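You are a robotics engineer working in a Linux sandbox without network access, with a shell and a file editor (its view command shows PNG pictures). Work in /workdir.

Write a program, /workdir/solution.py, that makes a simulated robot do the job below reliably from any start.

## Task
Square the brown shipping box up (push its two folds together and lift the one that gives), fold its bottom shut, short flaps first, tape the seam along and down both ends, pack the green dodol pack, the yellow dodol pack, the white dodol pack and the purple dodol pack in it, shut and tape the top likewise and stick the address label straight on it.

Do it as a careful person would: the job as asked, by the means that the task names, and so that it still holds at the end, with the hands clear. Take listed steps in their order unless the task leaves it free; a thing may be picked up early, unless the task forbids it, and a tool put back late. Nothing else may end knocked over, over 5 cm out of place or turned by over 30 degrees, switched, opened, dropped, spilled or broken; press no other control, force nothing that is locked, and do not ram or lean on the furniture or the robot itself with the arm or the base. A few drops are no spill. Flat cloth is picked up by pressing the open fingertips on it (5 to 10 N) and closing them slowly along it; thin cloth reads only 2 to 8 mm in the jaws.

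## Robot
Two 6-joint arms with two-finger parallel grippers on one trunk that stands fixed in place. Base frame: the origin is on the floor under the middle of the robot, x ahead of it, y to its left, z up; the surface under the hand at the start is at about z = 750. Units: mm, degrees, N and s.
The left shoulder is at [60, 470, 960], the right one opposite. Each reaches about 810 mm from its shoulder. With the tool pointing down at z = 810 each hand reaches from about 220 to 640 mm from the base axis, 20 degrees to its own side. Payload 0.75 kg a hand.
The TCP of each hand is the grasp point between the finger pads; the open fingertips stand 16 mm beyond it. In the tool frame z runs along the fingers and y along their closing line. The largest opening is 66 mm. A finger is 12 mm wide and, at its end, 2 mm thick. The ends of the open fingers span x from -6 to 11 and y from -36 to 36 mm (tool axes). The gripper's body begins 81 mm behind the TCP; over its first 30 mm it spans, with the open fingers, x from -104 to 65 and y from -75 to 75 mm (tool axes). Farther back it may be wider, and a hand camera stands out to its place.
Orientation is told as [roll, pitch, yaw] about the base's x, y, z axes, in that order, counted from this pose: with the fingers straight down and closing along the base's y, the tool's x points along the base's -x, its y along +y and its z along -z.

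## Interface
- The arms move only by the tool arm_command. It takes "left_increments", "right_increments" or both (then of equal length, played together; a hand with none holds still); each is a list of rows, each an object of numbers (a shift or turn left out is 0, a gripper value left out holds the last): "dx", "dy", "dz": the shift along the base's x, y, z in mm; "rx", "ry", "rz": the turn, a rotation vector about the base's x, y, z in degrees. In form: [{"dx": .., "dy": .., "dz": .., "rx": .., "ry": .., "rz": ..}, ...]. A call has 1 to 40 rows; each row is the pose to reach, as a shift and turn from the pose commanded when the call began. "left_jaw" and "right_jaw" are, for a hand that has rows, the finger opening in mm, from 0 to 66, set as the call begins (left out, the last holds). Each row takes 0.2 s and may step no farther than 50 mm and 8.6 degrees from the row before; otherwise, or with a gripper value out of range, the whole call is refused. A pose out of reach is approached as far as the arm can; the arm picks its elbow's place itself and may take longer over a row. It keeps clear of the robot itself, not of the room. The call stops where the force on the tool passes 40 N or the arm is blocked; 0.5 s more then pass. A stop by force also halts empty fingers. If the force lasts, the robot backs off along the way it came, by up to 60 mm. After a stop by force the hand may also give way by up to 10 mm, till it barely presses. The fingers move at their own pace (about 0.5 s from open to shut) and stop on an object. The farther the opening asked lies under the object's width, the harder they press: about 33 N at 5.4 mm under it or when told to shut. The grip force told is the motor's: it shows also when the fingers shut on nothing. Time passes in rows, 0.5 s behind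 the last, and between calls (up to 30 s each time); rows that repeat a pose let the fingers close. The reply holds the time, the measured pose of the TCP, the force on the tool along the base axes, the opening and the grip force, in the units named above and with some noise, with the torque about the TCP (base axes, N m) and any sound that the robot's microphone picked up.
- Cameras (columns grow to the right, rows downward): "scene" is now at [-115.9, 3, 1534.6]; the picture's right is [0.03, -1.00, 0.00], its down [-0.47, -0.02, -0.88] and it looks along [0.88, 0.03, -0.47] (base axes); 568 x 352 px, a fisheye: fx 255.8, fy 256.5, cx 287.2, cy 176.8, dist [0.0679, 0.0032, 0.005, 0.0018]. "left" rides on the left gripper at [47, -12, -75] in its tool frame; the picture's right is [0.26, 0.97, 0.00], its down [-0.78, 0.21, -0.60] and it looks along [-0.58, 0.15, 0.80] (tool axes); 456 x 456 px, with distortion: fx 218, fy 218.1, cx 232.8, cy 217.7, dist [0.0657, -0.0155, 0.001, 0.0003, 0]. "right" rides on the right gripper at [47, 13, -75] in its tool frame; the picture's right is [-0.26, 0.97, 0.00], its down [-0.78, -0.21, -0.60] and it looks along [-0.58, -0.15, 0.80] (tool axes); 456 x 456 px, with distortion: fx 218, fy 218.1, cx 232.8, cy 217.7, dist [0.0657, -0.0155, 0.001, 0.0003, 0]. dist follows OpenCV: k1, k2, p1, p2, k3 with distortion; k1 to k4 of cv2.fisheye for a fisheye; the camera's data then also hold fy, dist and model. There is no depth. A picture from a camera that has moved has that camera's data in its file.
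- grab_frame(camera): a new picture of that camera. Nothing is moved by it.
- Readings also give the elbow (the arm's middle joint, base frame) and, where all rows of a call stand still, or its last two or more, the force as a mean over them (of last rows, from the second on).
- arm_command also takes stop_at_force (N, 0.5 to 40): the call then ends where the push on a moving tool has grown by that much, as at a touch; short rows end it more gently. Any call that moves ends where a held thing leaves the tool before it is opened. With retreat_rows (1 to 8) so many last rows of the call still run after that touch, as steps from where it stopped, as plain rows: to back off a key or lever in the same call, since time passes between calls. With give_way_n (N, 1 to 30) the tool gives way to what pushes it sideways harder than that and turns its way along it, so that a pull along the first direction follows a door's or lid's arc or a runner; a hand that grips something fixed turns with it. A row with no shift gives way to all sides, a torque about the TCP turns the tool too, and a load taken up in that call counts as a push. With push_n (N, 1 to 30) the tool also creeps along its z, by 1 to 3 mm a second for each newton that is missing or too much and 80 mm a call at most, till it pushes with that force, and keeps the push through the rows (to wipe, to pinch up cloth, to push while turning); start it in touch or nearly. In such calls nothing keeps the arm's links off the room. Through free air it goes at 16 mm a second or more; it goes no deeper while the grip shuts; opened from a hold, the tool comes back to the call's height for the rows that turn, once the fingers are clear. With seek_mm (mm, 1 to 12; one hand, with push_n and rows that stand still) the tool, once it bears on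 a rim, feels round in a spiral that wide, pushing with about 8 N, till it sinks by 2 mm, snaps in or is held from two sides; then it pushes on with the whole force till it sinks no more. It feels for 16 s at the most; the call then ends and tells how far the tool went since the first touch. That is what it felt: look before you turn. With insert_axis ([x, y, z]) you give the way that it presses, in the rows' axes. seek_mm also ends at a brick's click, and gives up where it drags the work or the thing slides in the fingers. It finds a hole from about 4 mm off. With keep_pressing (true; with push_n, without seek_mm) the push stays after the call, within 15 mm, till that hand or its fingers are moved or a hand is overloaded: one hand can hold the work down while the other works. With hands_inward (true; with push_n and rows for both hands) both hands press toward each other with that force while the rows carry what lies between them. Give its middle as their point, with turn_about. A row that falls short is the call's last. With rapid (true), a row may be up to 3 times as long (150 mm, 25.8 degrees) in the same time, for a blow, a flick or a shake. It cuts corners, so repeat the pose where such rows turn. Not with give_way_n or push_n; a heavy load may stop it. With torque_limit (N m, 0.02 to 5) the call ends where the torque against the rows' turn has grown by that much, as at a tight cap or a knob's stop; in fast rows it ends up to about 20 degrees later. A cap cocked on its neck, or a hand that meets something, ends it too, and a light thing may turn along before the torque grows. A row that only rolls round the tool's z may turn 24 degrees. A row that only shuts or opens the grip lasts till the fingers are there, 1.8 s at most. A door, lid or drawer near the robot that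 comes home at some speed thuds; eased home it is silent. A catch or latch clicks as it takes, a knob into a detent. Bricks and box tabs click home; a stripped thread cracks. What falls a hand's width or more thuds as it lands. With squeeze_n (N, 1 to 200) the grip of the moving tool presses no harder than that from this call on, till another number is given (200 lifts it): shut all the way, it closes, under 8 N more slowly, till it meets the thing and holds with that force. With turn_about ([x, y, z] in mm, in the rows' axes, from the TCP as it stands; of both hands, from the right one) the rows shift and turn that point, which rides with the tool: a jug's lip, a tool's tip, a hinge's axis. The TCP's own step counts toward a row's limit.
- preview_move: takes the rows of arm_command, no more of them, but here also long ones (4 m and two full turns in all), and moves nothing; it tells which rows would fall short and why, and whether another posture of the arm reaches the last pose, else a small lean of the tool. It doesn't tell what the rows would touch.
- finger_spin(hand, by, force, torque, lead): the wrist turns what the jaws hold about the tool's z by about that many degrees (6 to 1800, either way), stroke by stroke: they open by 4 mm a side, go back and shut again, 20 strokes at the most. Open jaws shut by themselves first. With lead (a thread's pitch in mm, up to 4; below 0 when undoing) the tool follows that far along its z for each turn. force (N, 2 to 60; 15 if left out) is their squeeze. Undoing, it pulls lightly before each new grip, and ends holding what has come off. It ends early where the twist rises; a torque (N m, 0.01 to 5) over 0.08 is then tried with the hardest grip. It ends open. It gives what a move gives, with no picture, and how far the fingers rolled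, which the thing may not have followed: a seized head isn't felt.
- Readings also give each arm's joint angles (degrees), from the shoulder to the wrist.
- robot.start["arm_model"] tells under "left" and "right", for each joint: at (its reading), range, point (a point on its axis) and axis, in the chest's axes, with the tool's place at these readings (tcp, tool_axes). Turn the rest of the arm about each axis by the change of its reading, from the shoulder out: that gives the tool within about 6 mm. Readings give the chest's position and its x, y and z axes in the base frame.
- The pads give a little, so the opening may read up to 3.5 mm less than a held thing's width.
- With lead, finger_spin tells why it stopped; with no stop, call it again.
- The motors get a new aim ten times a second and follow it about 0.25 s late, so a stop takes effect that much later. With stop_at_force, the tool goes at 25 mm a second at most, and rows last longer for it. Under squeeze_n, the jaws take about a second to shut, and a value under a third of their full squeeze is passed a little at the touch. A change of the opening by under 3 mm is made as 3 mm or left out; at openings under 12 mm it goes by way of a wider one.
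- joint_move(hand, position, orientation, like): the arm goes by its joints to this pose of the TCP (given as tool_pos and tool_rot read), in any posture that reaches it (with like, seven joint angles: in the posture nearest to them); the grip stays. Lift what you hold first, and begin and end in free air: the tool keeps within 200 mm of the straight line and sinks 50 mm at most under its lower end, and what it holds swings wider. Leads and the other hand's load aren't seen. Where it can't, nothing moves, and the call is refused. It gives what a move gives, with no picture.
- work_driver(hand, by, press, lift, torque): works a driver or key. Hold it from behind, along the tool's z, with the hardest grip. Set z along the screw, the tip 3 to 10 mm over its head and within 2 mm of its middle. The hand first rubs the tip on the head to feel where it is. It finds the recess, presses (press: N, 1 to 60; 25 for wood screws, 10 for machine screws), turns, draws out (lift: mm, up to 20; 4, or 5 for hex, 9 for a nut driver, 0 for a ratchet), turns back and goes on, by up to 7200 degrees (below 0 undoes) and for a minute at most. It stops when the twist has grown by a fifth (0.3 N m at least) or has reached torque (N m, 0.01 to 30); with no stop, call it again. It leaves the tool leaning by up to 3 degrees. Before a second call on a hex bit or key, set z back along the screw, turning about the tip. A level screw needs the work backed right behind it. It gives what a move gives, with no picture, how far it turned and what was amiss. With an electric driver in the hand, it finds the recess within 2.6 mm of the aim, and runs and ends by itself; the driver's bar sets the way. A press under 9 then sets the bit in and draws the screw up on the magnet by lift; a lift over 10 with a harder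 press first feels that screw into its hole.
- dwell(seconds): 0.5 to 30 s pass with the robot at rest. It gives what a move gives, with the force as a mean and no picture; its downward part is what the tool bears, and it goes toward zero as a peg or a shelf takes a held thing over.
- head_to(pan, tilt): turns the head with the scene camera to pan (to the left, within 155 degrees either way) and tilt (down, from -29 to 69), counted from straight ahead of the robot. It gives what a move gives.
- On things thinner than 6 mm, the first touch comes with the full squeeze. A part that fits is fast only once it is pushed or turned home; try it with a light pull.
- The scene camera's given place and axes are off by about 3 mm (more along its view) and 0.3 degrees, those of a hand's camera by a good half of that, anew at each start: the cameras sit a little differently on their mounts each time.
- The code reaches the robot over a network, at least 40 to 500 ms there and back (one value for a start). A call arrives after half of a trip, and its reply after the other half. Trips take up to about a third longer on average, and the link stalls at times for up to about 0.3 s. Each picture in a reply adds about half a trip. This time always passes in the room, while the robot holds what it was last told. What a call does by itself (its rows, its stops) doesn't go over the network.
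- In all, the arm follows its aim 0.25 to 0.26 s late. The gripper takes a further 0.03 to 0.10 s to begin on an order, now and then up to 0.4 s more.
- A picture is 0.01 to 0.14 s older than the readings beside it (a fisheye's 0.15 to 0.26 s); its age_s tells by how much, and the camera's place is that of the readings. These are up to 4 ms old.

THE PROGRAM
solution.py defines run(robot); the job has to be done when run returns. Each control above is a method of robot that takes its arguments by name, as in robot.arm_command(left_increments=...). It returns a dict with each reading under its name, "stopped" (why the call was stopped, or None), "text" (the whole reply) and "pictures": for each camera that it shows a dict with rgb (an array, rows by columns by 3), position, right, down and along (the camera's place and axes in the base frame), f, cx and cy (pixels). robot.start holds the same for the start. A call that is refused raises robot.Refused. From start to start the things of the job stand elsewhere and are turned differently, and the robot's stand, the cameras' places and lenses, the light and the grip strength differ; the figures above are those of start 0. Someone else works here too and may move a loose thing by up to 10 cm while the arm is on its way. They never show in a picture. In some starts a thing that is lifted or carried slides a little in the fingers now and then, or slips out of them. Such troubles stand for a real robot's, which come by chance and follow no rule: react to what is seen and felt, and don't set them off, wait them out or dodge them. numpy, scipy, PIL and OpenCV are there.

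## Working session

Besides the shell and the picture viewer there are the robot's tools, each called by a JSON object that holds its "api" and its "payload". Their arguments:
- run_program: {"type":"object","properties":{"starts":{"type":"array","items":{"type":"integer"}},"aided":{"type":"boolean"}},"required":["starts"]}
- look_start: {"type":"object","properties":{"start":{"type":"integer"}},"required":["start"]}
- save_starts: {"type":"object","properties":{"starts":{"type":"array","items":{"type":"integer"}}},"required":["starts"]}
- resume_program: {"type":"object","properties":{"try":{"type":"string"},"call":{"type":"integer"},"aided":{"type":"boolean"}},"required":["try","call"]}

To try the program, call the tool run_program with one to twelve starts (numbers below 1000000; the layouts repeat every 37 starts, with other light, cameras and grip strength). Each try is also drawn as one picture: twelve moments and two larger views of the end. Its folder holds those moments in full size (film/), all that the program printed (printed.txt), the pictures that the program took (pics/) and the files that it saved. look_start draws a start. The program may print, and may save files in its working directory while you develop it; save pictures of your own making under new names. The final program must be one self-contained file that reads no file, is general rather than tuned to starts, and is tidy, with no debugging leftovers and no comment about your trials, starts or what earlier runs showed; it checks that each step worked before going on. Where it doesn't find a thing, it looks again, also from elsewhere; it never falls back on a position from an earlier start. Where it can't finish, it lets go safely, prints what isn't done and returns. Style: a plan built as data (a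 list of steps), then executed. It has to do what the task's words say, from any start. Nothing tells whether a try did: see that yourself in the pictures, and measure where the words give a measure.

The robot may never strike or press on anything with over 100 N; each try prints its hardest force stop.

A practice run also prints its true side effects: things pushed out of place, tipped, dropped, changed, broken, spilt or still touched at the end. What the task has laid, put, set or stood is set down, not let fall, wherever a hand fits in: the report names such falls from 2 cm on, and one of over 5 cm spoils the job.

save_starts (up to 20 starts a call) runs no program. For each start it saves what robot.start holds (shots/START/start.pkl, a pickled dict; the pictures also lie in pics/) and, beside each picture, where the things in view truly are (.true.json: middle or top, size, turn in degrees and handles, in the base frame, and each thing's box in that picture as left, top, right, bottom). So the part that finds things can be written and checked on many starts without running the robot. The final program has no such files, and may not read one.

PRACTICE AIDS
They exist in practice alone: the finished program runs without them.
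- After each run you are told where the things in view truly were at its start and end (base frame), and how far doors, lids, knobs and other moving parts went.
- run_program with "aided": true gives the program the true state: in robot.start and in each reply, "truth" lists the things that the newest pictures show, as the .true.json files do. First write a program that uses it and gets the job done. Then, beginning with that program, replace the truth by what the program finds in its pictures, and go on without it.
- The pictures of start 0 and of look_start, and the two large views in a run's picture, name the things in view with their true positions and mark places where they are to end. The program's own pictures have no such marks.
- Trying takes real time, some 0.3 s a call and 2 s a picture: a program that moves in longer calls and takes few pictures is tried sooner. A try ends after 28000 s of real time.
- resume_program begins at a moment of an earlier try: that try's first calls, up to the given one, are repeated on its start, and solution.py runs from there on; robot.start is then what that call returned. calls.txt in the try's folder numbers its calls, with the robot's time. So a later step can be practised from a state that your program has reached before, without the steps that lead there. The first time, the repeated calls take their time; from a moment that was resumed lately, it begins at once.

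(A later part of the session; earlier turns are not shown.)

```bash
cd /workdir; cat prog/00_head.py prog/10_geometry.py prog/20_shapes.py
```

```text
"""Squares a flat shipping box up, shuts and tapes its bottom, packs it, shuts and tapes its top and labels it."""

import contextlib
import functools
import itertools
import math
import re

import cv2
import numpy as np
from scipy.spatial.transform import Rotation


class Failed(Exception):
    """A step did not work."""


# ---------------------------------------------------------------- geometry (mm, degrees)

X, Y, UP = np.eye(3)
SIDE = {"left": 1.0, "right": -1.0}
OTHER = {"left": "right", "right": "left"}


def vec(*v):
    return np.array(v, float)


def norm(v):
    return math.sqrt(np.dot(v, v))


def unit(v):
    return np.asarray(v, float) / norm(v)


def sin(degrees):
    return math.sin(math.radians(degrees))


def cos(degrees):
    return math.cos(math.radians(degrees))


def atan(y, x):
    return math.degrees(math.atan2(y, x))


def acos(x):
    return math.degrees(math.acos(max(-1.0, min(1.0, x))))


def wrap(degrees, period=360.0):
    return (degrees + period / 2) % period - period / 2


def cross(a, b):
    return vec(a[1] * b[2] - a[2] * b[1], a[2] * b[0] - a[0] * b[2], a[0] * b[1] - a[1] * b[0])


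def from_rotvec(v):
    return cv2.Rodrigues(np.radians(np.asarray(v, float)))[0]


def rotvec(R):
    return np.degrees(cv2.Rodrigues(np.ascontiguousarray(R))[0].ravel())


def rot(axis, degrees):
    return from_rotvec(unit(axis) * degrees)


def pose(R=None, p=None):
    T = np.eye(4)
    if R is not None:
        T[:3, :3] = R
    if p is not None:
        T[:3, 3] = p
    return T


def level(x, y, z, yaw):
    return pose(rot(UP, yaw), (x, y, z))


def small_move(p):
    """The pose of three turns and three shifts."""
    return pose(from_rotvec(p[:3]), p[3:6])


def yaw_of(T):
    return atan(T[1, 0], T[0, 0])


def inv(T):
    return pose(T[:3, :3].T, -T[:3, :3].T @ T[:3, 3])


def apply(T, points):
    return np.asarray(points, float) @ T[:3, :3].T + T[:3, 3]


def shifted(T, d):
    return pose(T[:3, :3], T[:3, 3] + d)


def raised(T, height):
    return shifted(T, UP * height)


def backed(T, distance):
    return shifted(T, -distance * T[:3, 2])


def blend(A, B, t):
    R = from_rotvec(t * rotvec(B[:3, :3] @ A[:3, :3].T)) @ A[:3, :3]
    return pose(R, A[:3, 3] + t * (B[:3, 3] - A[:3, 3]))


def gap(A, B):
    """Distance and angle between two poses."""
    return norm(A[:3, 3] - B[:3, 3]), acos(((A[:3, :3] * B[:3, :3]).sum() - 1) / 2)


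def lean(bearing, tilt):
    """The direction that leans from straight down toward a bearing."""
    return vec(cos(bearing) * sin(tilt), sin(bearing) * sin(tilt), -cos(tilt))


def tool_axes(along, closing):
    """Axes of a tool whose fingers point `along` and close as nearly as can be along `closing`."""
    z = unit(along)
    y = unit(closing - z * np.dot(closing, z))
    return np.column_stack([cross(y, z), y, z])


def touching(R, point, part):
    """The tool pose with axes R that has its point `part` on `point`."""
    return pose(R, point - R @ np.asarray(part, float))


def pushing(place):
    """A place on a path is a pose, or a pose and the force to push with there."""
    return place if isinstance(place, tuple) else (place, np.zeros(3))


def spaced(starts, paths, step, turn):
    """The paths of one or two hands cut into rows of pose and push that keep in step with each other."""
    rows, at = {h: [] for h in paths}, {h: pushing(place) for h, place in starts.items()}
    for i in range(max(map(len, paths.values()))):
        to = {h: pushing(p[min(i, len(p) - 1)]) for h, p in paths.items()}
        n = math.ceil(max(max(*np.divide(gap(at[h][0], to[h][0]), (step, turn)), norm(at[h][1] - to[h][1]) / 3, 1)
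                          for h in paths))
        for h in paths:
            rows[h] += [(blend(at[h][0], to[h][0], k / n), at[h][1] + k / n * (to[h][1] - at[h][1]))
                        for k in range(1, n + 1)]
        at = to
    return rows


def whole(path):
    """A path is a dict of named legs, each a list of places."""
    return [place for leg in path.values() for place in leg]


def along(path, step=30.0, turn=7.0):
    """Closely spaced poses of one path."""
    poses = [pushing(place)[0] for place in path]
    return [T for T, _ in spaced({0: poses[0]}, {0: poses}, step, turn)[0]]


# ---------------------------------------------------------------- arm kinematics

UPPER_ARM, UPPER_ARM_BEND, FOREARM, HAND_LENGTH = 305.9, 11.31, 300.0, 199.8
JOINT_LOW = vec(-175, -104, 22, -175, -105, -175)
JOINT_HIGH = vec(175, 70, 178, 175, 126, 175)
TOOL_DOWN = np.diag([-1.0, 1.0, -1.0])


def turn_zy(a, b):
    """A turn about z, then one about the turned y."""
    ca, sa, cb, sb = cos(a), sin(a), cos(b), sin(b)
    return np.array([[ca * cb, -sa, ca * sb], [sa * cb, ca, sa * sb], [-sb, 0, cb]])


def joint_margin(q):
    return float(min((q - JOINT_LOW).min(), (JOINT_HIGH - q).min()))


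class Chain:
    """The links and the six joints of an arm."""

    def __init__(self, hand):
        self.hand, self.sign, self.shoulder = hand, -SIDE[hand], vec(59.7, 470 * SIDE[hand], 960)

    def forward(self, q):
        """Tool pose, elbow and wrist."""
        s = self.sign
        elbow = self.shoulder + turn_zy(s * q[0], q[1] + UPPER_ARM_BEND)[:, 2] * UPPER_ARM
        R = turn_zy(s * q[0], q[1] + q[2])
        wrist = elbow + R[:, 2] * FOREARM
        R = R @ turn_zy(s * q[3], q[4]) @ turn_zy(s * q[5], 0)
        return pose(R, wrist + R[:, 2] * HAND_LENGTH), elbow, wrist

    def tool(self, q):
        return self.forward(q)[0]

    def postures(self, T):
        """Both wrist postures for a tool pose, within the joints' ranges or not; none if it is too far."""
        s, w = self.sign, T[:3, 3] - T[:3, 2] * HAND_LENGTH - self.shoulder
        d = norm(w)
        if not 60 < d < UPPER_ARM + FOREARM:
            return []
        swing = atan(w[1], w[0])
        q1 = acos(w[2] / d) - acos((UPPER_ARM ** 2 + d * d - FOREARM ** 2) / (2 * UPPER_ARM * d)) - UPPER_ARM_BEND
        q2 = 180 - acos((UPPER_ARM ** 2 + FOREARM ** 2 - d * d) / (2 * UPPER_ARM * FOREARM)) + UPPER_ARM_BEND
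        M = turn_zy(swing, q1 + q2).T @ T[:3, :3]
        a, b, c = atan(M[1, 2], M[0, 2]), acos(M[2, 2]), atan(M[2, 1], -M[2, 0])
        return [vec(s * swing, q1, q2, s * a, b, s * c),
                vec(s * swing, q1, q2, s * wrap(a + 180), -b, s * wrap(c + 180))]

    def nearest(self, T, like):
        return min(self.postures(T), key=lambda q: np.abs(wrap(q - like))[3:].sum(), default=None)

    def follow(self, poses, q, margin=1.5):
        """Joint angles along closely spaced poses from the posture q on; None where the arm cannot follow."""
        course = []
        for T in poses:
            last, q = q, self.nearest(T, q)
            if q is None or joint_margin(q) < margin or np.abs(q - last).max() > 45:
                return None
            course.append(q)
        return course

    def courses(self, path, margin=3.0):
        """The ways in which the joints can take the tool along a path."""
        if not all(self.postures(pushing(place)[0]) for place in path):
            return []
        poses = along(path)
        return [course for q in self.postures(poses[0]) for course in [self.follow(poses, q, margin)] if course]

    def torques(self, q, load, push, tip):
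        """What each joint bears (N m) with a held `load` (kg, middle) while the tool's point `tip` pushes."""
        T, elbow, wrist = self.forward(q)
        s, shoulder = self.sign, self.shoulder
        pitch, forearm = rot(UP, s * q[0])[:, 1], unit(wrist - elbow)
        axes = np.array([s * UP, pitch, pitch, s * forearm, rot(forearm, s * q[3]) @ pitch, s * T[:3, 2]])
        origins = np.array([shoulder, shoulder, elbow, wrist, wrist, wrist])
        torques, weight = np.zeros(6), -9.81 * UP
        for force, at, joints in ((0.8 * weight, shoulder + 0.75 * (elbow - shoulder), 2),
                                  (0.75 * weight, elbow + 0.55 * (wrist - elbow), 3),
                                  (0.9 * weight, apply(T, (-8, 0, -120)), 6),
                                  (load[0] * weight, apply(T, load[1]), 6), (-push, apply(T, tip), 6)):
            torques[:joints] += (axes[:joints] * np.cross((at - origins[:joints]) / 1000, force)).sum(1)
        return torques

    def clearance(self, course, points, obstacles, needed=-math.inf):
        """How near the points of the hand, and the forearm, come to the obstacles; gives up once below `needed`."""
        least = math.inf
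        for q in course:
            T, elbow, wrist = self.forward(q)
            least = min(least, obstacles.clearance(apply(T, points)),
                        obstacles.clearance(np.linspace(elbow, wrist, 12), 90) - 32)
            if least < needed:
                break
        return least


# ---------------------------------------------------------------- shapes of the things and of the robot

class Solids:
    """Blocks and cylinders (round about their own z), each with middle, axes, half sizes and colour."""

    def __init__(self, middles, axes, sizes, colours, rounds=None):
        self.middles, self.axes = np.reshape(middles, (-1, 3)), np.reshape(axes, (-1, 3, 3))
        self.sizes, self.colours = np.reshape(sizes, (-1, 3)), list(colours)
        self.rounds = np.zeros(len(self.colours), bool) if rounds is None else np.array(rounds, bool)

    def __add__(self, other):
        return Solids(np.r_[self.middles, other.middles], np.r_[self.axes, other.axes], np.r_[self.sizes, other.sizes],
                      self.colours + other.colours, np.r_[self.rounds, other.rounds])

    def __getitem__(self, index):
        return Solids(self.middles[index], self.axes[index], self.sizes[index], np.array(self.colours)[index],
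                      self.rounds[index])

    def at(self, T):
        return Solids(apply(T, self.middles), T[:3, :3] @ self.axes, self.sizes, self.colours, self.rounds)

    def grown(self, by):
        return Solids(self.middles, self.axes, self.sizes + by, self.colours, self.rounds)

    def place(self, index, local):
        """Points given as fractions of the half sizes of the solids `index`."""
        return self.middles[index] + np.einsum("nij,nj->ni", self.axes[index], local * self.sizes[index])

    def points(self, pitch=16.0):
        """Points all over the surfaces."""
        index, local = [], []
        for i, size in enumerate(self.sizes):
            grid = np.array(list(itertools.product(*(np.linspace(-1, 1, math.ceil(2 * s / pitch) + 1) for s in size))))
            grid = grid[np.abs(grid).max(1) == 1]
            if self.rounds[i]:
                grid[:, :2] /= np.maximum(np.hypot(grid[:, 0], grid[:, 1]), 1)[:, None]
            index += [i] * len(grid)
            local.append(grid)
        return self.place(index, np.concatenate(local))

    def distance(self, points):
        """From each point to the nearest solid; below zero inside."""
        local = np.abs((points - self.middles[:, None]) @ self.axes)
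        local[self.rounds, :, 0] = np.hypot(local[self.rounds, :, 0], local[self.rounds, :, 1])
        local[self.rounds, :, 1] = 0
        d = local - self.sizes[:, None]
        return (np.sqrt((np.maximum(d, 0) ** 2).sum(-1)) + np.minimum(d.max(-1), 0)).min(0, initial=np.inf)

    def clearance(self, points, enough=60.0):
        """The least distance of any of the points, counted up to `enough`."""
        low, high = points.min(0) - enough, points.max(0) + enough
        extent = np.einsum("pij,pj->pi", np.abs(self.axes), self.sizes)
        near = ((self.middles + extent > low) & (self.middles - extent < high)).all(1)
        return min(enough, self[near].distance(points).min()) if near.any() else enough

    def hits(self, origin, rays):
        """How far each ray goes till it meets each solid (rays by solids); infinite where it misses."""
        o = ((origin - self.middles)[:, None] @ self.axes)
        d = rays @ self.axes
        d[np.abs(d) < 1e-9] = 1e-9
        a, b = (-self.sizes[:, None] - o) / d, (self.sizes[:, None] - o) / d
        near, far = np.minimum(a, b).max(-1), np.maximum(a, b).min(-1)
        for i in np.flatnonzero(self.rounds):
            slope, half = (d[i, :, :2] ** 2).sum(1), d[i, :, :2] @ o[i, 0, :2]
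            root = half ** 2 - slope * (o[i, 0, :2] @ o[i, 0, :2] - self.sizes[i, 0] ** 2)
            near[i] = np.where(root > 0, np.maximum(near[i], (-half - np.sqrt(np.abs(root))) / slope), np.inf)
            far[i] = np.minimum(far[i], (-half + np.sqrt(np.abs(root))) / slope)
        return np.where((near <= far) & (near > 0), near, np.inf).T


def block(colour, low, high):
    return Solids(np.add(low, high) / 2, np.eye(3), np.subtract(high, low) / 2, [colour])


def cylinder(colour, x, y, radius, low, high):
    return Solids((x, y, (low + high) / 2), np.eye(3), (radius, radius, (high - low) / 2), [colour], [True])


def link(start, end, radius):
    axes = tool_axes(end - start, cross(end - start, vec(0.01, 0.02, 1)))
    return Solids((start + end) / 2, axes, (radius, radius, norm(end - start) / 2 + radius / 2), ["robot"], [True])


NOTHING = Solids([], [], [], [])
BENCH_Z, DECK_Z = 750.0, 834.0
BENCH = block("bench", (220, -1500, 700), (1200, 900, BENCH_Z))
STAND = (block("deck", (-300, -620, 700), (180, 620, DECK_Z)) + block("robot", (-300, -60, 700), (-190, 60, 1600))
         + cylinder("robot", 60, 470, 65, 800, 1000) + cylinder("robot", 60, -470, 65, 800, 1000))

# The hand, in the tool's frame. Its fingers taper to a thin tip.
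TIP = vec(3.5, 0, 16)
HAND_BODY = (block("robot", (-30, -75, -105), (15, 75, -75)) + block("robot", (30, -34, -97), (65, 34, -68))
             + block("robot", (-104, -25, -140), (-40, 25, -81)) + block("robot", (-40, -35, -215), (35, 35, -105)))
HAND_BODY_POINTS = HAND_BODY.points()
FINGER_LEVELS = (16, 8, 0, -10, -20, -30, -42, -55, -68)
CAMERA_IN_TOOL = {hand: pose(tool_axes(vec(-0.58, 0.15 * s, 0.8), vec(-0.78, 0.21 * s, -0.6)), (47, -12.5 * s, -75))
                  for hand, s in SIDE.items()}


def finger_section(z):
    """Least x, greatest x and thickness of a finger at this z of the tool."""
    return (np.interp(-z, (-16, 52), (-4, -32)), np.interp(-z, (-16, 52), (11, 31)),
            np.interp(-z, (-16, 30, 55), (2, 20, 25)))


def hand_points(opening):
    fingers = [(x, s * (opening / 2 + y), z) for z in FINGER_LEVELS for low, high, thick in [finger_section(z)]
               for x in np.linspace(low, high, 2 if z > 0 else 4) for y in (0, thick) for s in (-1, 1)]
    return np.r_[fingers, HAND_BODY_POINTS]


def hand_solids(opening):
    solids = HAND_BODY
    for outer, inner in zip(FINGER_LEVELS, FINGER_LEVELS[1:]):
        low, high, thick = finger_section(inner)
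        solids = (solids + block("robot", (low, opening / 2, inner), (high, opening / 2 + thick, outer))
                  + block("robot", (low, -opening / 2 - thick, inner), (high, -opening / 2, outer)))
    return solids


# The box: four walls and eight flaps. Standing, its x runs along the seam, away from the robot.
LENGTH, WIDTH, BOARD, FLAP, SLOT = 220.0, 160.0, 3.5, 81.0, 3.0
RIGHT, NEAR, LEFT, FAR = range(4)
HALF_HEIGHT, OUTWARD = vec(48, 44, 48, 44), np.array([-Y, -X, Y, X])
OPEN, SHUT = np.zeros(4), np.full(4, 90.0)


def box_solids(square, lower, upper):
    """The box about its middle. `square` is 90 once it is squared up; a flap is at 0 in line with its wall."""
    across, outward = vec(-cos(square), sin(square), 0), vec(sin(square), cos(square), 0)
    normal = np.array([-Y, -outward, Y, outward])
    middle = np.array([-across * WIDTH, -X * LENGTH, across * WIDTH, X * LENGTH]) / 2 + normal * BOARD / 2
    lengthwise, up = np.array([X, across, X, across]), np.tile(UP, (4, 1))
    half, thin = vec(LENGTH, WIDTH, LENGTH, WIDTH) / 2, np.full(4, BOARD / 2)
    middles, axes, sizes = [middle], [np.stack([lengthwise, up, normal], -1)], [np.c_[half, HALF_HEIGHT, thin]]
    for flaps, sign in ((lower, -1), (upper, 1)):
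        t = np.radians(flaps)[:, None]
        out, face = sign * up * np.cos(t) - normal * np.sin(t), normal * np.cos(t) + sign * up * np.sin(t)
        middles.append(middle + sign * up * HALF_HEIGHT[:, None] + out * FLAP / 2 + (face - normal) * BOARD / 2)
        axes.append(np.stack([lengthwise, out, face], -1))
        sizes.append(np.c_[half - SLOT, np.full(4, FLAP / 2), thin])
    return Solids(np.concatenate(middles), np.concatenate(axes), np.concatenate(sizes), ["card"] * 12)


class Box:
    """The box's stance ("lying", "bottom up" or "upright"), its place on the bench and how it is folded.

    Lying, the x of its place runs from the left fold to the right one; standing, `flaps` are the upper ones.
    """

    def __init__(self, stance, place, square=90.0, flaps=OPEN):
        self.stance, self.place, self.square, self.flaps = stance, place, square, np.array(flaps, float)

    def but(self, **changes):
        return Box(**dict(vars(self), **changes))

    @property
    def frame(self):
        """Its middle in the frame of its place."""
        if self.stance == "lying":
            return pose(np.column_stack([-X, UP, Y]), UP * (BOARD + WIDTH / 2 * sin(self.square)))
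        return pose(None, UP * (HALF_HEIGHT[0] + (FLAP if self.stance == "bottom up" else 2)))

    @property
    def middle(self):
        return self.place @ self.frame

    @property
    def lid(self):
        """The middle of the upper face, once that is shut."""
        return raised(self.middle, HALF_HEIGHT[0] + BOARD)

    def body(self):
        return box_solids(self.square, SHUT if self.stance == "upright" else OPEN, self.flaps)

    def shape(self):
        return self.body().at(self.frame)

    def solids(self):
        return self.body().at(self.middle)


# A pack, the feeder and the gun have their frames on the bench under their middles; x is along the long side of a
# pack, into the feeder from its label's side, and toward the gun's roller.
PACK_SIZE = vec(85, 48, 36)
PACK_COLOURS = ("green", "yellow", "white", "purple")
FEEDER = block("slate", (-59, -60, 0), (59, 60, 74.5))
LABEL = block("white", (-45, -30, -0.2), (45, 30, 0.2))
LABEL_ON_FEEDER = pose(None, (-37, 0, 75))
GUN = (cylinder("red", 35.5, 8, 36, 5, 55) + cylinder("tape", 35.5, 8, 54.5, 5, 53)
       + block("red", (-153, -28.8, 11), (-22, -7.2, 47)) + cylinder("black", 141, -50, 11, 4, 55)
       + block("steel", (-38, -38, 0), (130, 0, 3)) + block("steel", (85, -38, 0), (130, -22, 53)))
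ROLLER = vec(141, -50, 29)
SHAPES = {colour: block(colour, PACK_SIZE * (-0.5, -0.5, 0), PACK_SIZE * (0.5, 0.5, 1)) for colour in PACK_COLOURS}
SHAPES.update(feeder=FEEDER + LABEL.at(LABEL_ON_FEEDER), gun=GUN, label=LABEL)
MASSES = dict(dict.fromkeys(PACK_COLOURS, 0.15), gun=0.4)
```

```bash
cd /workdir; cat prog/30_arms.py
```

```text
# ---------------------------------------------------------------- moving soft arms accurately

SAG = vec(1.0, 0.19, 0.10, 0.7, 0.4, 1.5)
FRICTION = vec(0.19, 0.62, 0.25, 0.24, 0.33, 0.30)
FRICTION_PER_LOAD = vec(0, 0.07, 0.11, 0, 0, 0)
ROW_KEYS = ("dx", "dy", "dz", "rx", "ry", "rz")
REST, WORKING = vec(-10, -15, 85, 0, 95, 0), vec(35, 20, 85, 0, 75, 35)
NO_LOAD = (0.0, np.zeros(3))
WIDE_OPEN = 66.0


class Arm(Chain):
    """One arm: its calibration, what it holds, what it was last told and the joint angles it truly has."""

    def __init__(self, hand, reply):
        super().__init__(hand)
        self.nominal, self.offsets, self.mount = Chain(hand), np.zeros(6), np.eye(4)
        self.holds, self.in_hand, self.held, self.load = None, np.eye(4), None, NO_LOAD
        self.push, self.tip = np.zeros(3), TIP
        self.heading, self.bias = np.zeros(6), np.zeros((2, 6))
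        self.read(reply)
        self.told, self.aim_q = self.read_T, self.q

    def read(self, reply):
        R = Rotation.from_euler("xyz", reply[self.hand + "_tool_rot"], degrees=True).as_matrix()
        self.read_T = pose(R @ TOOL_DOWN, reply[self.hand + "_tool_pos"])
        self.read_q = self.solve_reading(self.read_T, np.delete(np.array(reply[self.hand + "_joint angles"], float), 2))
        self.opening = reply[self.hand + "_gripper_width"]

    def solve_reading(self, T, joints):
        q = self.nominal.nearest(T, joints)
        return q if q is not None and np.abs(q - joints).max() < 1.5 else joints

    def adjust(self, offsets, shift, mount):
        """Sets the calibration. The readings are about right in the middle of the work space, but for `shift`."""
        self.aim_q = self.aim_q + offsets - self.offsets
        self.offsets, self.mount = offsets, mount
        drift = self.nominal.tool(WORKING + offsets)[:3, 3] - self.nominal.tool(WORKING)[:3, 3]
        self.shoulder = self.nominal.shoulder - drift + shift

    @property
    def q(self):
        return self.read_q + self.offsets

    @property
    def T(self):
        return self.tool(self.q)

    @property
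    def aim(self):
        return self.tool(self.aim_q)

    def solids(self, q=None):
        T, elbow, wrist = self.forward(self.q if q is None else q)
        return hand_solids(self.opening).at(T) + link(elbow, wrist, 32) + link(self.shoulder, elbow, 36)

    def points(self):
        """Points of the hand and of what it holds, in the tool's frame."""
        return np.r_[hand_points(self.opening), self.held.points() if self.held else np.zeros((0, 3))]

    def hold(self, name, in_hand=None):
        """Notes what the hand holds, if anything, and its pose in the tool's frame."""
        self.holds, self.in_hand, self.held, self.load = name, in_hand, None, NO_LOAD
        if name:
            self.held = SHAPES[name].at(in_hand)
            self.load = (MASSES.get(name, 0.0), self.held.middles[0])

    def best_path(self, paths, points, obstacles, needed):
        """The path that keeps best clear of obstacles, limits and a straight wrist, and its first posture; or None."""
        found = []
        for rank, path in enumerate(paths):
            for course in self.courses(whole(path)):
                ease = min(15, *map(joint_margin, course)) + min(20, *(abs(q[4]) for q in course))
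                found.append((ease - rank - np.abs(course[0] - self.aim_q).sum() / 50, path, course))
        best = (-math.inf, None)
        for ease, path, course in sorted(found, key=lambda option: -option[0]):
            if ease + 20 > best[0]:
                room = self.clearance(course, points, obstacles, needed)
                if room >= needed and ease + min(room, 20) > best[0]:
                    best = (ease + min(room, 20), (path, course[0]))
        return best[1]

    def order(self, q, push):
        """The pose to tell the robot so that the joints come to rest at q, sag and friction allowed for."""
        self.heading = np.clip(self.heading + 2.5 * (q - self.aim_q), -1, 1)
        self.aim_q, self.push = q, push
        torques = self.torques(q, self.load, push, self.tip)
        told = q - self.offsets - SAG * torques + self.heading * (FRICTION + FRICTION_PER_LOAD * np.abs(torques))
        told += (self.bias[0] * (1 - self.heading) + self.bias[1] * (1 + self.heading)) / 2
        return self.nominal.tool(np.clip(told, JOINT_LOW - (0, 0, 3, 0, 0, 0) + 0.5, JOINT_HIGH - 0.5))

    def ways_out(self, q, obstacles, margin):
        """Straight moves from a posture into free air that come no nearer to anything; the shortest first."""
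        T, points = self.tool(q), self.points()
        nearest = self.clearance([q], points, obstacles)
        found = [[]] if nearest >= margin else []
        home = unit((self.shoulder - T[:3, 3]) * (1, 1, 0))
        for back, up, homeward in ((0, 50, 0), (50, 0, 0), (0, 0, 60), (40, 60, 0), (0, 120, 0), (110, 0, 0),
                                   (0, 100, 70), (0, 200, 0), (0, 180, 140)):
            course = self.follow(along([T, shifted(backed(T, back), UP * up + home * homeward)], 15), q)
            if (course and self.clearance(course[-1:], points, obstacles) >= margin
                    and self.clearance(course, points, obstacles) >= min(nearest, margin) - 2):
                found.append(course)
        return found

    def free_course(self, goal, obstacles, margin):
        """Joint angles that lead to a posture clear of the obstacles, or None."""
        start, points, rng = self.aim_q, self.points(), np.random.default_rng(0)
        outs, ins = self.ways_out(start, obstacles, margin), self.ways_out(goal, obstacles, margin)
        pairs = sorted(itertools.product(range(len(outs)), range(len(ins))), key=sum)
        tries = [(i, j, None) for i, j in pairs[:12]] + [(i, j, REST) for i, j in pairs[:6]]
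        tries += [(i, j, None) for i, j in pairs[12:]]
        tries += [(*pairs[rng.integers(len(pairs))], (start + goal) / 2 + rng.normal((-10, -15, 0, 0, 0, 0), 25))
                  for _ in range(150 if pairs else 0)]
        for i, j, via in tries:
            if via is not None and joint_margin(via) < 3:
                continue
            stops = [([start] + outs[i])[-1]] + ([] if via is None else [via]) + [([goal] + ins[j])[-1]]
            middle = [q for a, b in zip(stops, stops[1:]) for q in joint_line(a, b)]
            if self.clearance(middle[1::2] + middle[::2], points, obstacles, margin - 1) >= margin - 1:
                return outs[i] + middle + ([goal] + ins[j])[-2::-1]
        return None


def joint_line(a, b):
    """Closely spaced joint angles from one posture to another."""
    turn = np.abs(b - a)
    steps = max(turn @ vec(11, 10, 8, 3.5, 3.5, 1.5) / 45, turn[3:].sum() / 9, 1)
    return list(np.linspace(a, b, math.ceil(steps) + 1)[1:])


class Body:
    """Both arms, moved in true coordinates."""

    def __init__(self, robot):
        self.robot, self.reply = robot, robot.start
        self.arms = {hand: Arm(hand, robot.start) for hand in SIDE}
        self.sounds = []

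    def __getitem__(self, hand):
        return self.arms[hand]

    def call(self, name, **arguments):
        try:
            self.reply = getattr(self.robot, name)(**arguments)
        except self.robot.Refused as refusal:
            raise Failed(f"the robot refused a move: {refusal}") from None
        for arm in self.arms.values():
            arm.read(self.reply)
        self.sounds += [line for line in self.reply["text"].split("\n") if "heard" in line]
        return self.reply["stopped"]

    def wait(self, seconds):
        self.call("dwell", seconds=seconds)

    def send(self, told, jaws=None, **options):
        """Plays told poses. After a stop the arms take their place as their aim, and the move counts as failed."""
        rows = spaced({h: self[h].told for h in told}, told, 48, 8.3)
        for k in range(0, len(next(iter(rows.values()))), 40):
            arguments = dict(options, **{h + "_jaw": float(opening) for h, opening in (jaws or {}).items()})
            for hand, places in rows.items():
                A, poses = self[hand].told, [T for T, _ in places[k:k + 40]]
                arguments[hand + "_increments"] = [
                    dict(zip(ROW_KEYS, map(float, np.r_[B[:3, 3] - A[:3, 3], rotvec(B[:3, :3] @ A[:3, :3].T)])))
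                    for B in poses]
                self[hand].told = poses[-1]
            stopped = self.call("arm_command", **arguments)
            stopped = stopped or next(iter(re.findall(r"the arm would meet [^;]*|out of reach", self.reply["text"])[-1:]), None)
            if stopped:
                for hand in rows:
                    self.swing(hand, self[hand].q)
                raise Failed(f"a move was stopped: {stopped}")

    def go(self, paths, jaws=None, step=36.0, turn=7.0, hold=0, **options):
        """Moves one or both hands along straight lines through the given places."""
        rows = spaced({h: (self[h].aim, self[h].push) for h in paths}, paths, step, turn)
        rows = {h: places + places[-1:] * hold for h, places in rows.items()}
        solved = {h: self[h].follow([T for T, _ in places], self[h].aim_q, 1) for h, places in rows.items()}
        for hand, course in solved.items():
            if course is None:
                raise Failed(f"the {hand} hand cannot follow a path to {rows[hand][-1][0][:3, 3].round()}")
        self.send({h: [self[h].order(q, push) for q, (_, push) in zip(solved[h], rows[h])] for h in rows},
                  jaws, **options)

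    def play(self, paths, *legs, **options):
        """Moves one or both hands along these legs of their paths."""
        self.go({hand: [place for leg in legs for place in path[leg]] for hand, path in paths.items()}, **options)

    def expect(self, hands, tolerance, trouble):
        """Checks that hands in touch with something got where they were sent."""
        if any(gap(self[hand].T, self[hand].aim)[0] > tolerance for hand in hands):
            raise Failed(trouble)

    def grip(self, hand, opening, squeeze=200):
        self.send({hand: [self[hand].told] * 2}, {hand: opening}, squeeze_n=squeeze)
        return self[hand].opening

    def swing(self, hand, q):
        """Goes by the joints; this also makes the told pose known exactly."""
        arm = self[hand]
        arm.aim_q = arm.q
        arm.told = arm.order(q, np.zeros(3))
        angles = Rotation.from_matrix(arm.told[:3, :3] @ TOOL_DOWN).as_euler("xyz", degrees=True)
        return self.call("joint_move", hand=hand, position=arm.told[:3, 3].tolist(), orientation=angles.tolist(),
                         like=np.insert(q, 2, 0).tolist())

    def travel(self, hand, goal, obstacles):
        """Takes a hand through free air to a posture."""
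        arm, other = self[hand], self[OTHER[hand]]
        obstacles = obstacles + other.solids().grown(8) + (other.held.at(other.T) if other.held else NOTHING)
        for margin in (25, 12):
            course = arm.free_course(goal, obstacles, margin)
            if course:
                break
        else:
            raise Failed(f"no free way for the {hand} hand to {arm.tool(goal)[:3, 3].round()}")
        # Rows cannot lead through a straight wrist, so that part goes by the joints, a few steps at a time.
        straight = [min(abs(a[4]), abs(b[4])) < 9 or a[4] * b[4] < 0 for a, b in zip([arm.aim_q] + course, course)]
        for by_joints, part in itertools.groupby(zip(straight, course), key=lambda pair: pair[0]):
            part = [q for _, q in part]
            if not by_joints:
                self.send({hand: [arm.order(q, np.zeros(3)) for q in part]})
            elif any(self.swing(hand, q) for q in part[::-4][::-1]):
                self.swing(hand, arm.q)
                raise Failed(f"the {hand} hand was stopped on its way")
        self.settle(hand)

    def settle(self, *hands):
        """After a move in free air: learns from what error remains, for the moves to come."""
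        for hand in hands:
            arm = self[hand]
            if gap(arm.T, arm.aim)[0] > 14 or np.abs(arm.aim_q - arm.q).max() > 25:
                self.swing(hand, arm.q)
                raise Failed(f"the {hand} hand did not get to its place")
            arm.bias += 0.5 * np.clip(arm.aim_q - arm.q, -0.5, 0.5) * [arm.heading < -0.8, arm.heading > 0.8]
```

```bash
cd /workdir; cat prog/40_view.py
```

```text
# ---------------------------------------------------------------- pictures

BENCH_RGB = vec(95, 135, 168)
# Hue, its tolerance, and the ranges of saturation and brightness, once the bench's blue is made BENCH_RGB.
COLOURS = {"bench": (-127, 35, (0.2, 9), (25, 999)), "card": (60, 28, (0.1, 0.85), (35, 999)),
           "tape": (58, 18, (0.3, 9), (20, 999)), "red": (26, 18, (0.35, 9), (25, 999)),
           "green": (148, 40, (0.25, 9), (25, 999)), "yellow": (86, 17, (0.26, 9), (45, 999)),
           "purple": (-56, 35, (0.25, 9), (25, 999)), "white": (0, 999, (-9, 0.26), (135, 999)),
           "slate": (0, 999, (-9, 0.27), (-99, 128)), "black": (0, 999, (-9, 0.3), (-99, 85)),
           "deck": (0, 999, (-9, 0.27), (-99, 165))}
# What things may stand on, by its height: its colour and how far it goes along x.
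GROUNDS = {BENCH_Z: ("bench", 220, 760), DECK_Z: ("deck", -180, 180)}


def between(values, low, high, soft):
    return np.clip(np.minimum(values - low, high - values) / soft + 0.5, 0, 1)


def sample(image, pixels):
    """The image's values between its pixels."""
    flat = np.clip(pixels, -9, 9999).reshape(-1, 2).astype(np.float32)
    grid = np.resize(flat, (len(flat) // 1000 + 1, 1000, 2))
    values = cv2.remap(image, grid[..., 0], grid[..., 1], cv2.INTER_LINEAR, borderMode=cv2.BORDER_REPLICATE)
    return values.reshape((-1,) + image.shape[2:])[:len(flat)].reshape(pixels.shape[:-1] + image.shape[2:])


class View:
    """A picture with the lens and the pose (camera to base) it was taken with."""

    def __init__(self, picture, gains=np.ones(3)):
        axes = np.column_stack([picture["right"], picture["down"], picture["along"]])
        self.T = pose(Rotation.from_matrix(axes).as_matrix(), picture["position"])
        self.f, self.c = vec(picture["f"], picture["fy"]), vec(picture["cx"], picture["cy"])
        self.dist, self.fisheye = np.asarray(picture["dist"], float), picture["model"] == "fisheye"
        rgb = cv2.GaussianBlur(np.asarray(picture["rgb"], np.float32), (0, 0), 0.6)
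        blue = rgb[(rgb[..., 2] > 1.35 * rgb[..., 0]) & (rgb[..., 1] > 1.15 * rgb[..., 0]) & (rgb[..., 2] > 60)]
        self.gains = BENCH_RGB / np.median(blue, 0) if len(blue) > 6000 else gains
        self.rgb = rgb * self.gains.astype(np.float32)
        # What is overexposed has no colour of its own.
        burnt = np.clip((rgb.min(-1, keepdims=True) - 215) / 30, 0, 1)
        r, g, b = np.moveaxis(self.rgb * (1 - burnt) + 255 * burnt, -1, 0)
        self.brightness = (r + g + b) / 3
        self.hue = np.degrees(np.arctan2((r + g) / 2 - b, r - g))
        self.saturation = np.hypot((r + g) / 2 - b, r - g) / (self.brightness + 15)
        self.hidden = np.zeros(r.shape, np.float32)
        self.maps = {}

    @property
    def eye(self):
        return self.T[:3, 3]

    def likeness(self, colour):
        """For each pixel, from 0 to 1: does it have this colour?"""
        if colour not in self.maps:
            hue, tolerance, saturation, brightness = COLOURS[colour]
            self.maps[colour] = (between(wrap(self.hue - hue), -tolerance, tolerance, 12)
                                 * between(self.saturation, *saturation, 0.12)
                                 * between(self.brightness, *brightness, 30))
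        return self.maps[colour]

    def project(self, points):
        """Where points show; far outside the picture if they are behind the camera."""
        x, y, z = np.moveaxis(apply(inv(self.T), points), -1, 0)
        k = self.dist
        if self.fisheye:
            r = np.hypot(x, y) + 1e-9
            t = np.arctan2(r, z)
            s = t * (1 + k[0] * t ** 2 + k[1] * t ** 4 + k[2] * t ** 6 + k[3] * t ** 8) / r
            u, v = x * s, y * s
        else:
            x, y = x / np.maximum(z, 1e-3), y / np.maximum(z, 1e-3)
            r2 = np.minimum(x * x + y * y, 3.0)
            s = 1 + k[0] * r2 + k[1] * r2 ** 2 + k[4] * r2 ** 3
            u = x * s + 2 * k[2] * x * y + k[3] * (r2 + 2 * x * x)
            v = y * s + k[2] * (r2 + 2 * y * y) + 2 * k[3] * x * y
        return np.stack([u, v], -1) * self.f + self.c

    def rays(self, pixels):
        """Unit directions, in the base frame, that these pixels look along."""
        K = np.array([[self.f[0], 0, self.c[0]], [0, self.f[1], self.c[1]], [0, 0, 1]])
        undistort = cv2.fisheye.undistortPoints if self.fisheye else cv2.undistortPoints
        xy = undistort(np.reshape(pixels, (-1, 1, 2)).astype(float), K, self.dist).reshape(-1, 2)
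        d = np.c_[xy, np.ones(len(xy))] @ self.T[:3, :3].T
        return d / np.linalg.norm(d, axis=1, keepdims=True)

    def shows(self, pixels, border=3):
        """Whether these pixels are in the picture and free of the robot."""
        size = np.array(self.hidden.shape[::-1])
        return ((pixels >= border) & (pixels < size - 1 - border)).all(-1) & (sample(self.hidden, pixels) < 0.5)

    def covered(self, solids):
        """A coarse mask of the part of the picture that these solids cover."""
        rows, columns = self.hidden.shape
        grid = np.stack(np.meshgrid(np.arange(1.5, columns, 4), np.arange(1.5, rows, 4)), -1)
        mask = np.isfinite(solids.hits(self.eye, self.rays(grid))).any(1).reshape(grid.shape[:2])
        return cv2.resize(mask.astype(np.float32), (columns, rows), interpolation=cv2.INTER_LINEAR)


def camera_pose(arm, eye, target, roll):
    """The tool pose whose camera stands at `eye` and has `target` in the part of its picture free of the fingers."""
    z = unit(target - eye)
    y = unit(cross(z, cross(unit(target - arm.shoulder + 150 * UP), z) + 0.3 * cross(UP, z)))
    R = np.column_stack([cross(y, z), y, z]) @ rot(UP, roll) @ rot(X, -20)
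    return pose(R, eye) @ inv(CAMERA_IN_TOOL[arm.hand])


# ---------------------------------------------------------------- finding known shapes in pictures

def search(view, solids, middle, radius, yaws, known):
    """Level poses near `middle` in which a thing explains the picture's colours, with their scores, the best first.

    `known` masks what other things cover.
    """
    points = solids.points(40)
    height, size = points[:, 2].mean(), np.linalg.norm(points - UP * points[:, 2].mean(), axis=1).max()
    pitch, (ground, nearest, farthest) = max(2.5, size / 32, radius / 140), GROUNDS[round(middle[2])]

    def grid(half):
        steps = np.arange(-math.ceil(half / pitch), math.ceil(half / pitch) + 1) * pitch
        return np.stack(np.meshgrid(middle[0] + steps, middle[1] + steps, middle[2] + height, indexing="ij"), -1)[:, :, 0]

    plane, patch = grid(radius + 1.5 * size), grid(1.5 * size)
    pixels = view.project(plane)
    free = view.shows(pixels) * (1 - sample(known, pixels))
    colours = [colour for colour in dict.fromkeys(solids.colours) if colour in COLOURS]
    maps = {c: ((sample(view.likeness(c), pixels) - 0.35) * free).astype(np.float32) for c in colours + [ground]}
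    scores = []
    for yaw in yaws:
        depth = solids.at(level(*middle, yaw)).hits(view.eye, (patch - view.eye).reshape(-1, 3))
        seen = np.where(np.isfinite(depth.min(1)), np.array(solids.colours)[depth.argmin(1)], "")
        seen = seen.reshape(patch.shape[:2])
        inside = (seen != "").astype(np.float32)
        ring = cv2.dilate(inside, np.ones((7, 7))) - inside
        inside, ring = inside / inside.sum(), ring / ring.sum()
        scores.append(cv2.filter2D(maps[ground], -1, 0.4 * ring - inside) + sum(
            cv2.filter2D(maps[c], -1, inside * (seen == c) - 0.6 * ring / len(colours)) for c in colours))
    score, turn = np.max(scores, 0), np.argmax(scores, 0)
    allowed = np.linalg.norm(plane[..., :2] - middle[:2], axis=-1) <= radius
    allowed &= (plane[..., 0] > nearest) & (plane[..., 0] < farthest)
    found = []
    while allowed.any() and len(found) < 5:
        best = np.unravel_index(np.argmax(np.where(allowed, score, -9)), score.shape)
        found.append((score[best], level(*plane[best][:2], middle[2], yaws[turn[best]])))
        allowed &= np.linalg.norm(plane - plane[best], axis=-1) > size
    return found


def edge_samples(solids, view):
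    """Places along all edges, a few pixels apart: which solid, where on it, and the way the edge runs."""
    index, local, run = [], [], []
    for i, size in enumerate(solids.sizes):
        pitch = max(2.0, norm(solids.middles[i] - view.eye) / view.f[0] * (2.0 if view.fisheye else 6.0))
        lines = [(axis, np.insert(signs, axis, 0.0)) for axis in range(3)
                 for signs in itertools.product((-1.0, 1.0), repeat=2)]
        if solids.rounds[i]:
            eye = (view.eye - solids.middles[i]) @ solids.axes[i]
            grazing = [atan(eye[1], eye[0]) + s * acos(size[0] / math.hypot(eye[0], eye[1])) for s in (-1, 1)]
            lines = [(2, vec(cos(a), sin(a), 0)) for a in grazing]
            a = np.linspace(0, 2 * math.pi, math.ceil(2 * math.pi * size[0] / pitch), endpoint=False)
            for end in (-1, 1):
                local.append(np.c_[np.cos(a), np.sin(a), np.full(len(a), end)])
                run.append(np.c_[-np.sin(a), np.cos(a), 0 * a])
        for axis, centre in lines:
            count = int(2 * size[axis] / pitch)
            local.append(centre + np.outer((np.arange(count) + 0.5) / max(count, 1) * 2 - 1, np.eye(3)[axis]))
            run.append(np.tile(np.eye(3)[axis], (count, 1)))
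        index += [i] * (sum(map(len, local)) - len(index))
    return np.array(index), np.concatenate(local), np.einsum("nij,nj->ni", solids.axes[index], np.concatenate(run))


def outline(view, solids, others):
    """The edge samples at which the picture should change colour, their outward normals and both colours."""
    index, local, run = edge_samples(solids, view)
    points = solids.place(index, local)
    pixels = view.project(points)
    normals = (view.project(points + run) - pixels) @ ((0, -1), (1, 0))
    normals /= np.linalg.norm(normals, axis=1, keepdims=True) + 1e-9
    keep = view.shows(pixels + 3 * normals) & view.shows(pixels - 3 * normals)
    index, local, points, pixels, normals = (a[keep] for a in (index, local, points, pixels, normals))
    if not len(index):
        return index, local, pixels, normals, index, index
    scene = solids + others
    names = np.array(scene.colours + ["other"])
    depth = scene.hits(view.eye, view.rays(pixels + normals * vec(-2.5, -0.2, 0, 0.2, 2.5)[:, None, None]))
    depth = np.c_[depth, np.full(len(depth), 1e6)].reshape(5, len(index), -1)
    first = names[depth.argmin(-1)]
    own = np.array(solids.colours)[index]
    keep = ((first[0] == first[1]) & (first[3] == first[4]) & ((first[1] == own) != (first[3] == own))
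            & (depth[2].min(-1) > np.linalg.norm(points - view.eye, axis=1) - 3))
    flipped = first[3] == own
    normals[flipped] *= -1
    return tuple(a[keep] for a in (index, local, pixels, normals, own, np.where(flipped, first[1], first[3])))


def match_edges(view, pixels, normals, inner, outer, reach):
    """How far along each normal the expected change of colour lies, and how clear it is (0 where there is none)."""
    steps = np.arange(-reach - 3, reach + 3.1, 0.5)
    lines = pixels[:, None] + normals[:, None] * steps[:, None]
    rgb = sample(view.rgb, lines)
    slope = np.linalg.norm(rgb[:, 2:] - rgb[:, :-2], axis=-1)[:, 4:-4]
    inside, outside = np.zeros(lines.shape[:2]), np.zeros(lines.shape[:2])
    for own, beyond in set(zip(inner, outer)):
        if own in COLOURS and beyond != "robot":
            rows = (inner == own) & (outer == beyond)
            inside[rows] = sample(view.likeness(own), lines[rows])
            outside[rows] = sample(view.likeness(beyond), lines[rows]) if beyond in COLOURS else 0.5 - inside[rows] / 2
            if beyond in ("bench", "deck"):
                inside[rows] = np.maximum(inside[rows], 0.4 - outside[rows])
    fit = (inside[:, :-12] + inside[:, 2:-10]) * (outside[:, 10:-2] + outside[:, 12:]) / 4 * view.shows(lines[:, 6:-6])
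    before, at, after = slope[:, :-2], slope[:, 1:-1], slope[:, 2:]
    clarity = fit * (at >= before) * (at > after) * at / (at + 12) * (at > 5)
    rows, best = np.arange(len(pixels)), (clarity * (1 - 0.4 * np.abs(steps[6:-6]) / reach)).argmax(1)
    peak = (before - after)[rows, best] / np.minimum((before - 2 * at + after)[rows, best], -1e-6) / 4
    return steps[6:-6][best] + np.clip(peak, -0.25, 0.25), clarity[rows, best]


def fit_edges(views, model, guess, spread, others, reaches=(6, 3, 1.5), cameras=None, first=None):
    """Fits the numbers of `model` to the pictures; `cameras` may set the views' poses from them too.

    Gives the numbers and, for each view, how many edge samples it should show and how many of them fit.
    """
    numbers, spread = np.array(guess if first is None else first, float), np.array(spread, float)

    def build(numbers):
        if cameras:
            cameras(numbers)
        return model(numbers)

    for reach in reaches:
        solids, matches = build(numbers), []
        for view in views:
            index, local, pixels, normals, inner, outer = outline(view, solids, others)
            shift, clarity = match_edges(view, pixels, normals, inner, outer, reach)
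            telling = np.isin(inner, list(COLOURS)) & np.isin(outer, list(COLOURS))
            matches.append((view, index, local, pixels + normals * shift[:, None], normals, clarity, telling))

        def misses(numbers):
            solids = build(numbers)
            return [((view.project(solids.place(index, local)) - target) * normals).sum(1)
                    for view, index, local, target, normals, _, _ in matches]

        clarity = np.concatenate([match[5] for match in matches])
        miss = np.concatenate(misses(numbers))
        slopes = np.array([np.concatenate(misses(numbers + 0.05 * e)) - miss for e in np.eye(len(numbers))]).T / 0.05
        change = np.zeros(len(numbers))
        for scale in np.geomspace(reach, max(0.4, reach / 4), 6):
            weights = 4 * clarity * (clarity > 0.08) / (1 + ((miss + slopes @ change) / scale) ** 2) ** 1.5
            change = -np.linalg.solve(slopes.T * weights @ slopes + np.diag(spread ** -2.0),
                                      slopes.T @ (weights * miss) + (numbers - guess) / spread ** 2)
        numbers = numbers + change
    return numbers, np.array([(match[6].sum(), ((np.abs(miss) < 1) & (match[5] > 0.08) & match[6]).sum())
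                              for match, miss in zip(matches, misses(numbers))])


def slid(T, numbers):
    """A pose turned about the upright and shifted on the bench."""
    return pose(rot(UP, numbers[2]) @ T[:3, :3], T[:3, 3] + (numbers[0], numbers[1], 0))


def locate(views, solids, middle, radius, yaws, things, room):
    """How well and where a thing shows in the first view, refined in all of them; (0, None) if it does not show."""
    view, found = views[0], [(0.0, None)]
    known, rough = view.covered(things), []
    for score, T in search(view, solids, middle, radius, yaws, known):
        rough += search(view, solids, T[:3, 3], 25, yaw_of(T) + np.arange(-12, 13, 3), known)[:1] if score > 0.2 else []
    for score, T in rough:
        numbers, counts = fit_edges(views, lambda p: solids.at(slid(T, p)), np.zeros(3), (10, 10, 10), things + room,
                                    (4, 2, 1.5) if view.fisheye else (9, 4, 2))
        expected, fitting = counts.sum(0)
        if score > 0.35 and fitting >= max(12, 0.45 * expected):
            found.append((score + fitting / expected, slid(T, numbers)))
    return max(found, key=lambda pair: pair[0])
```

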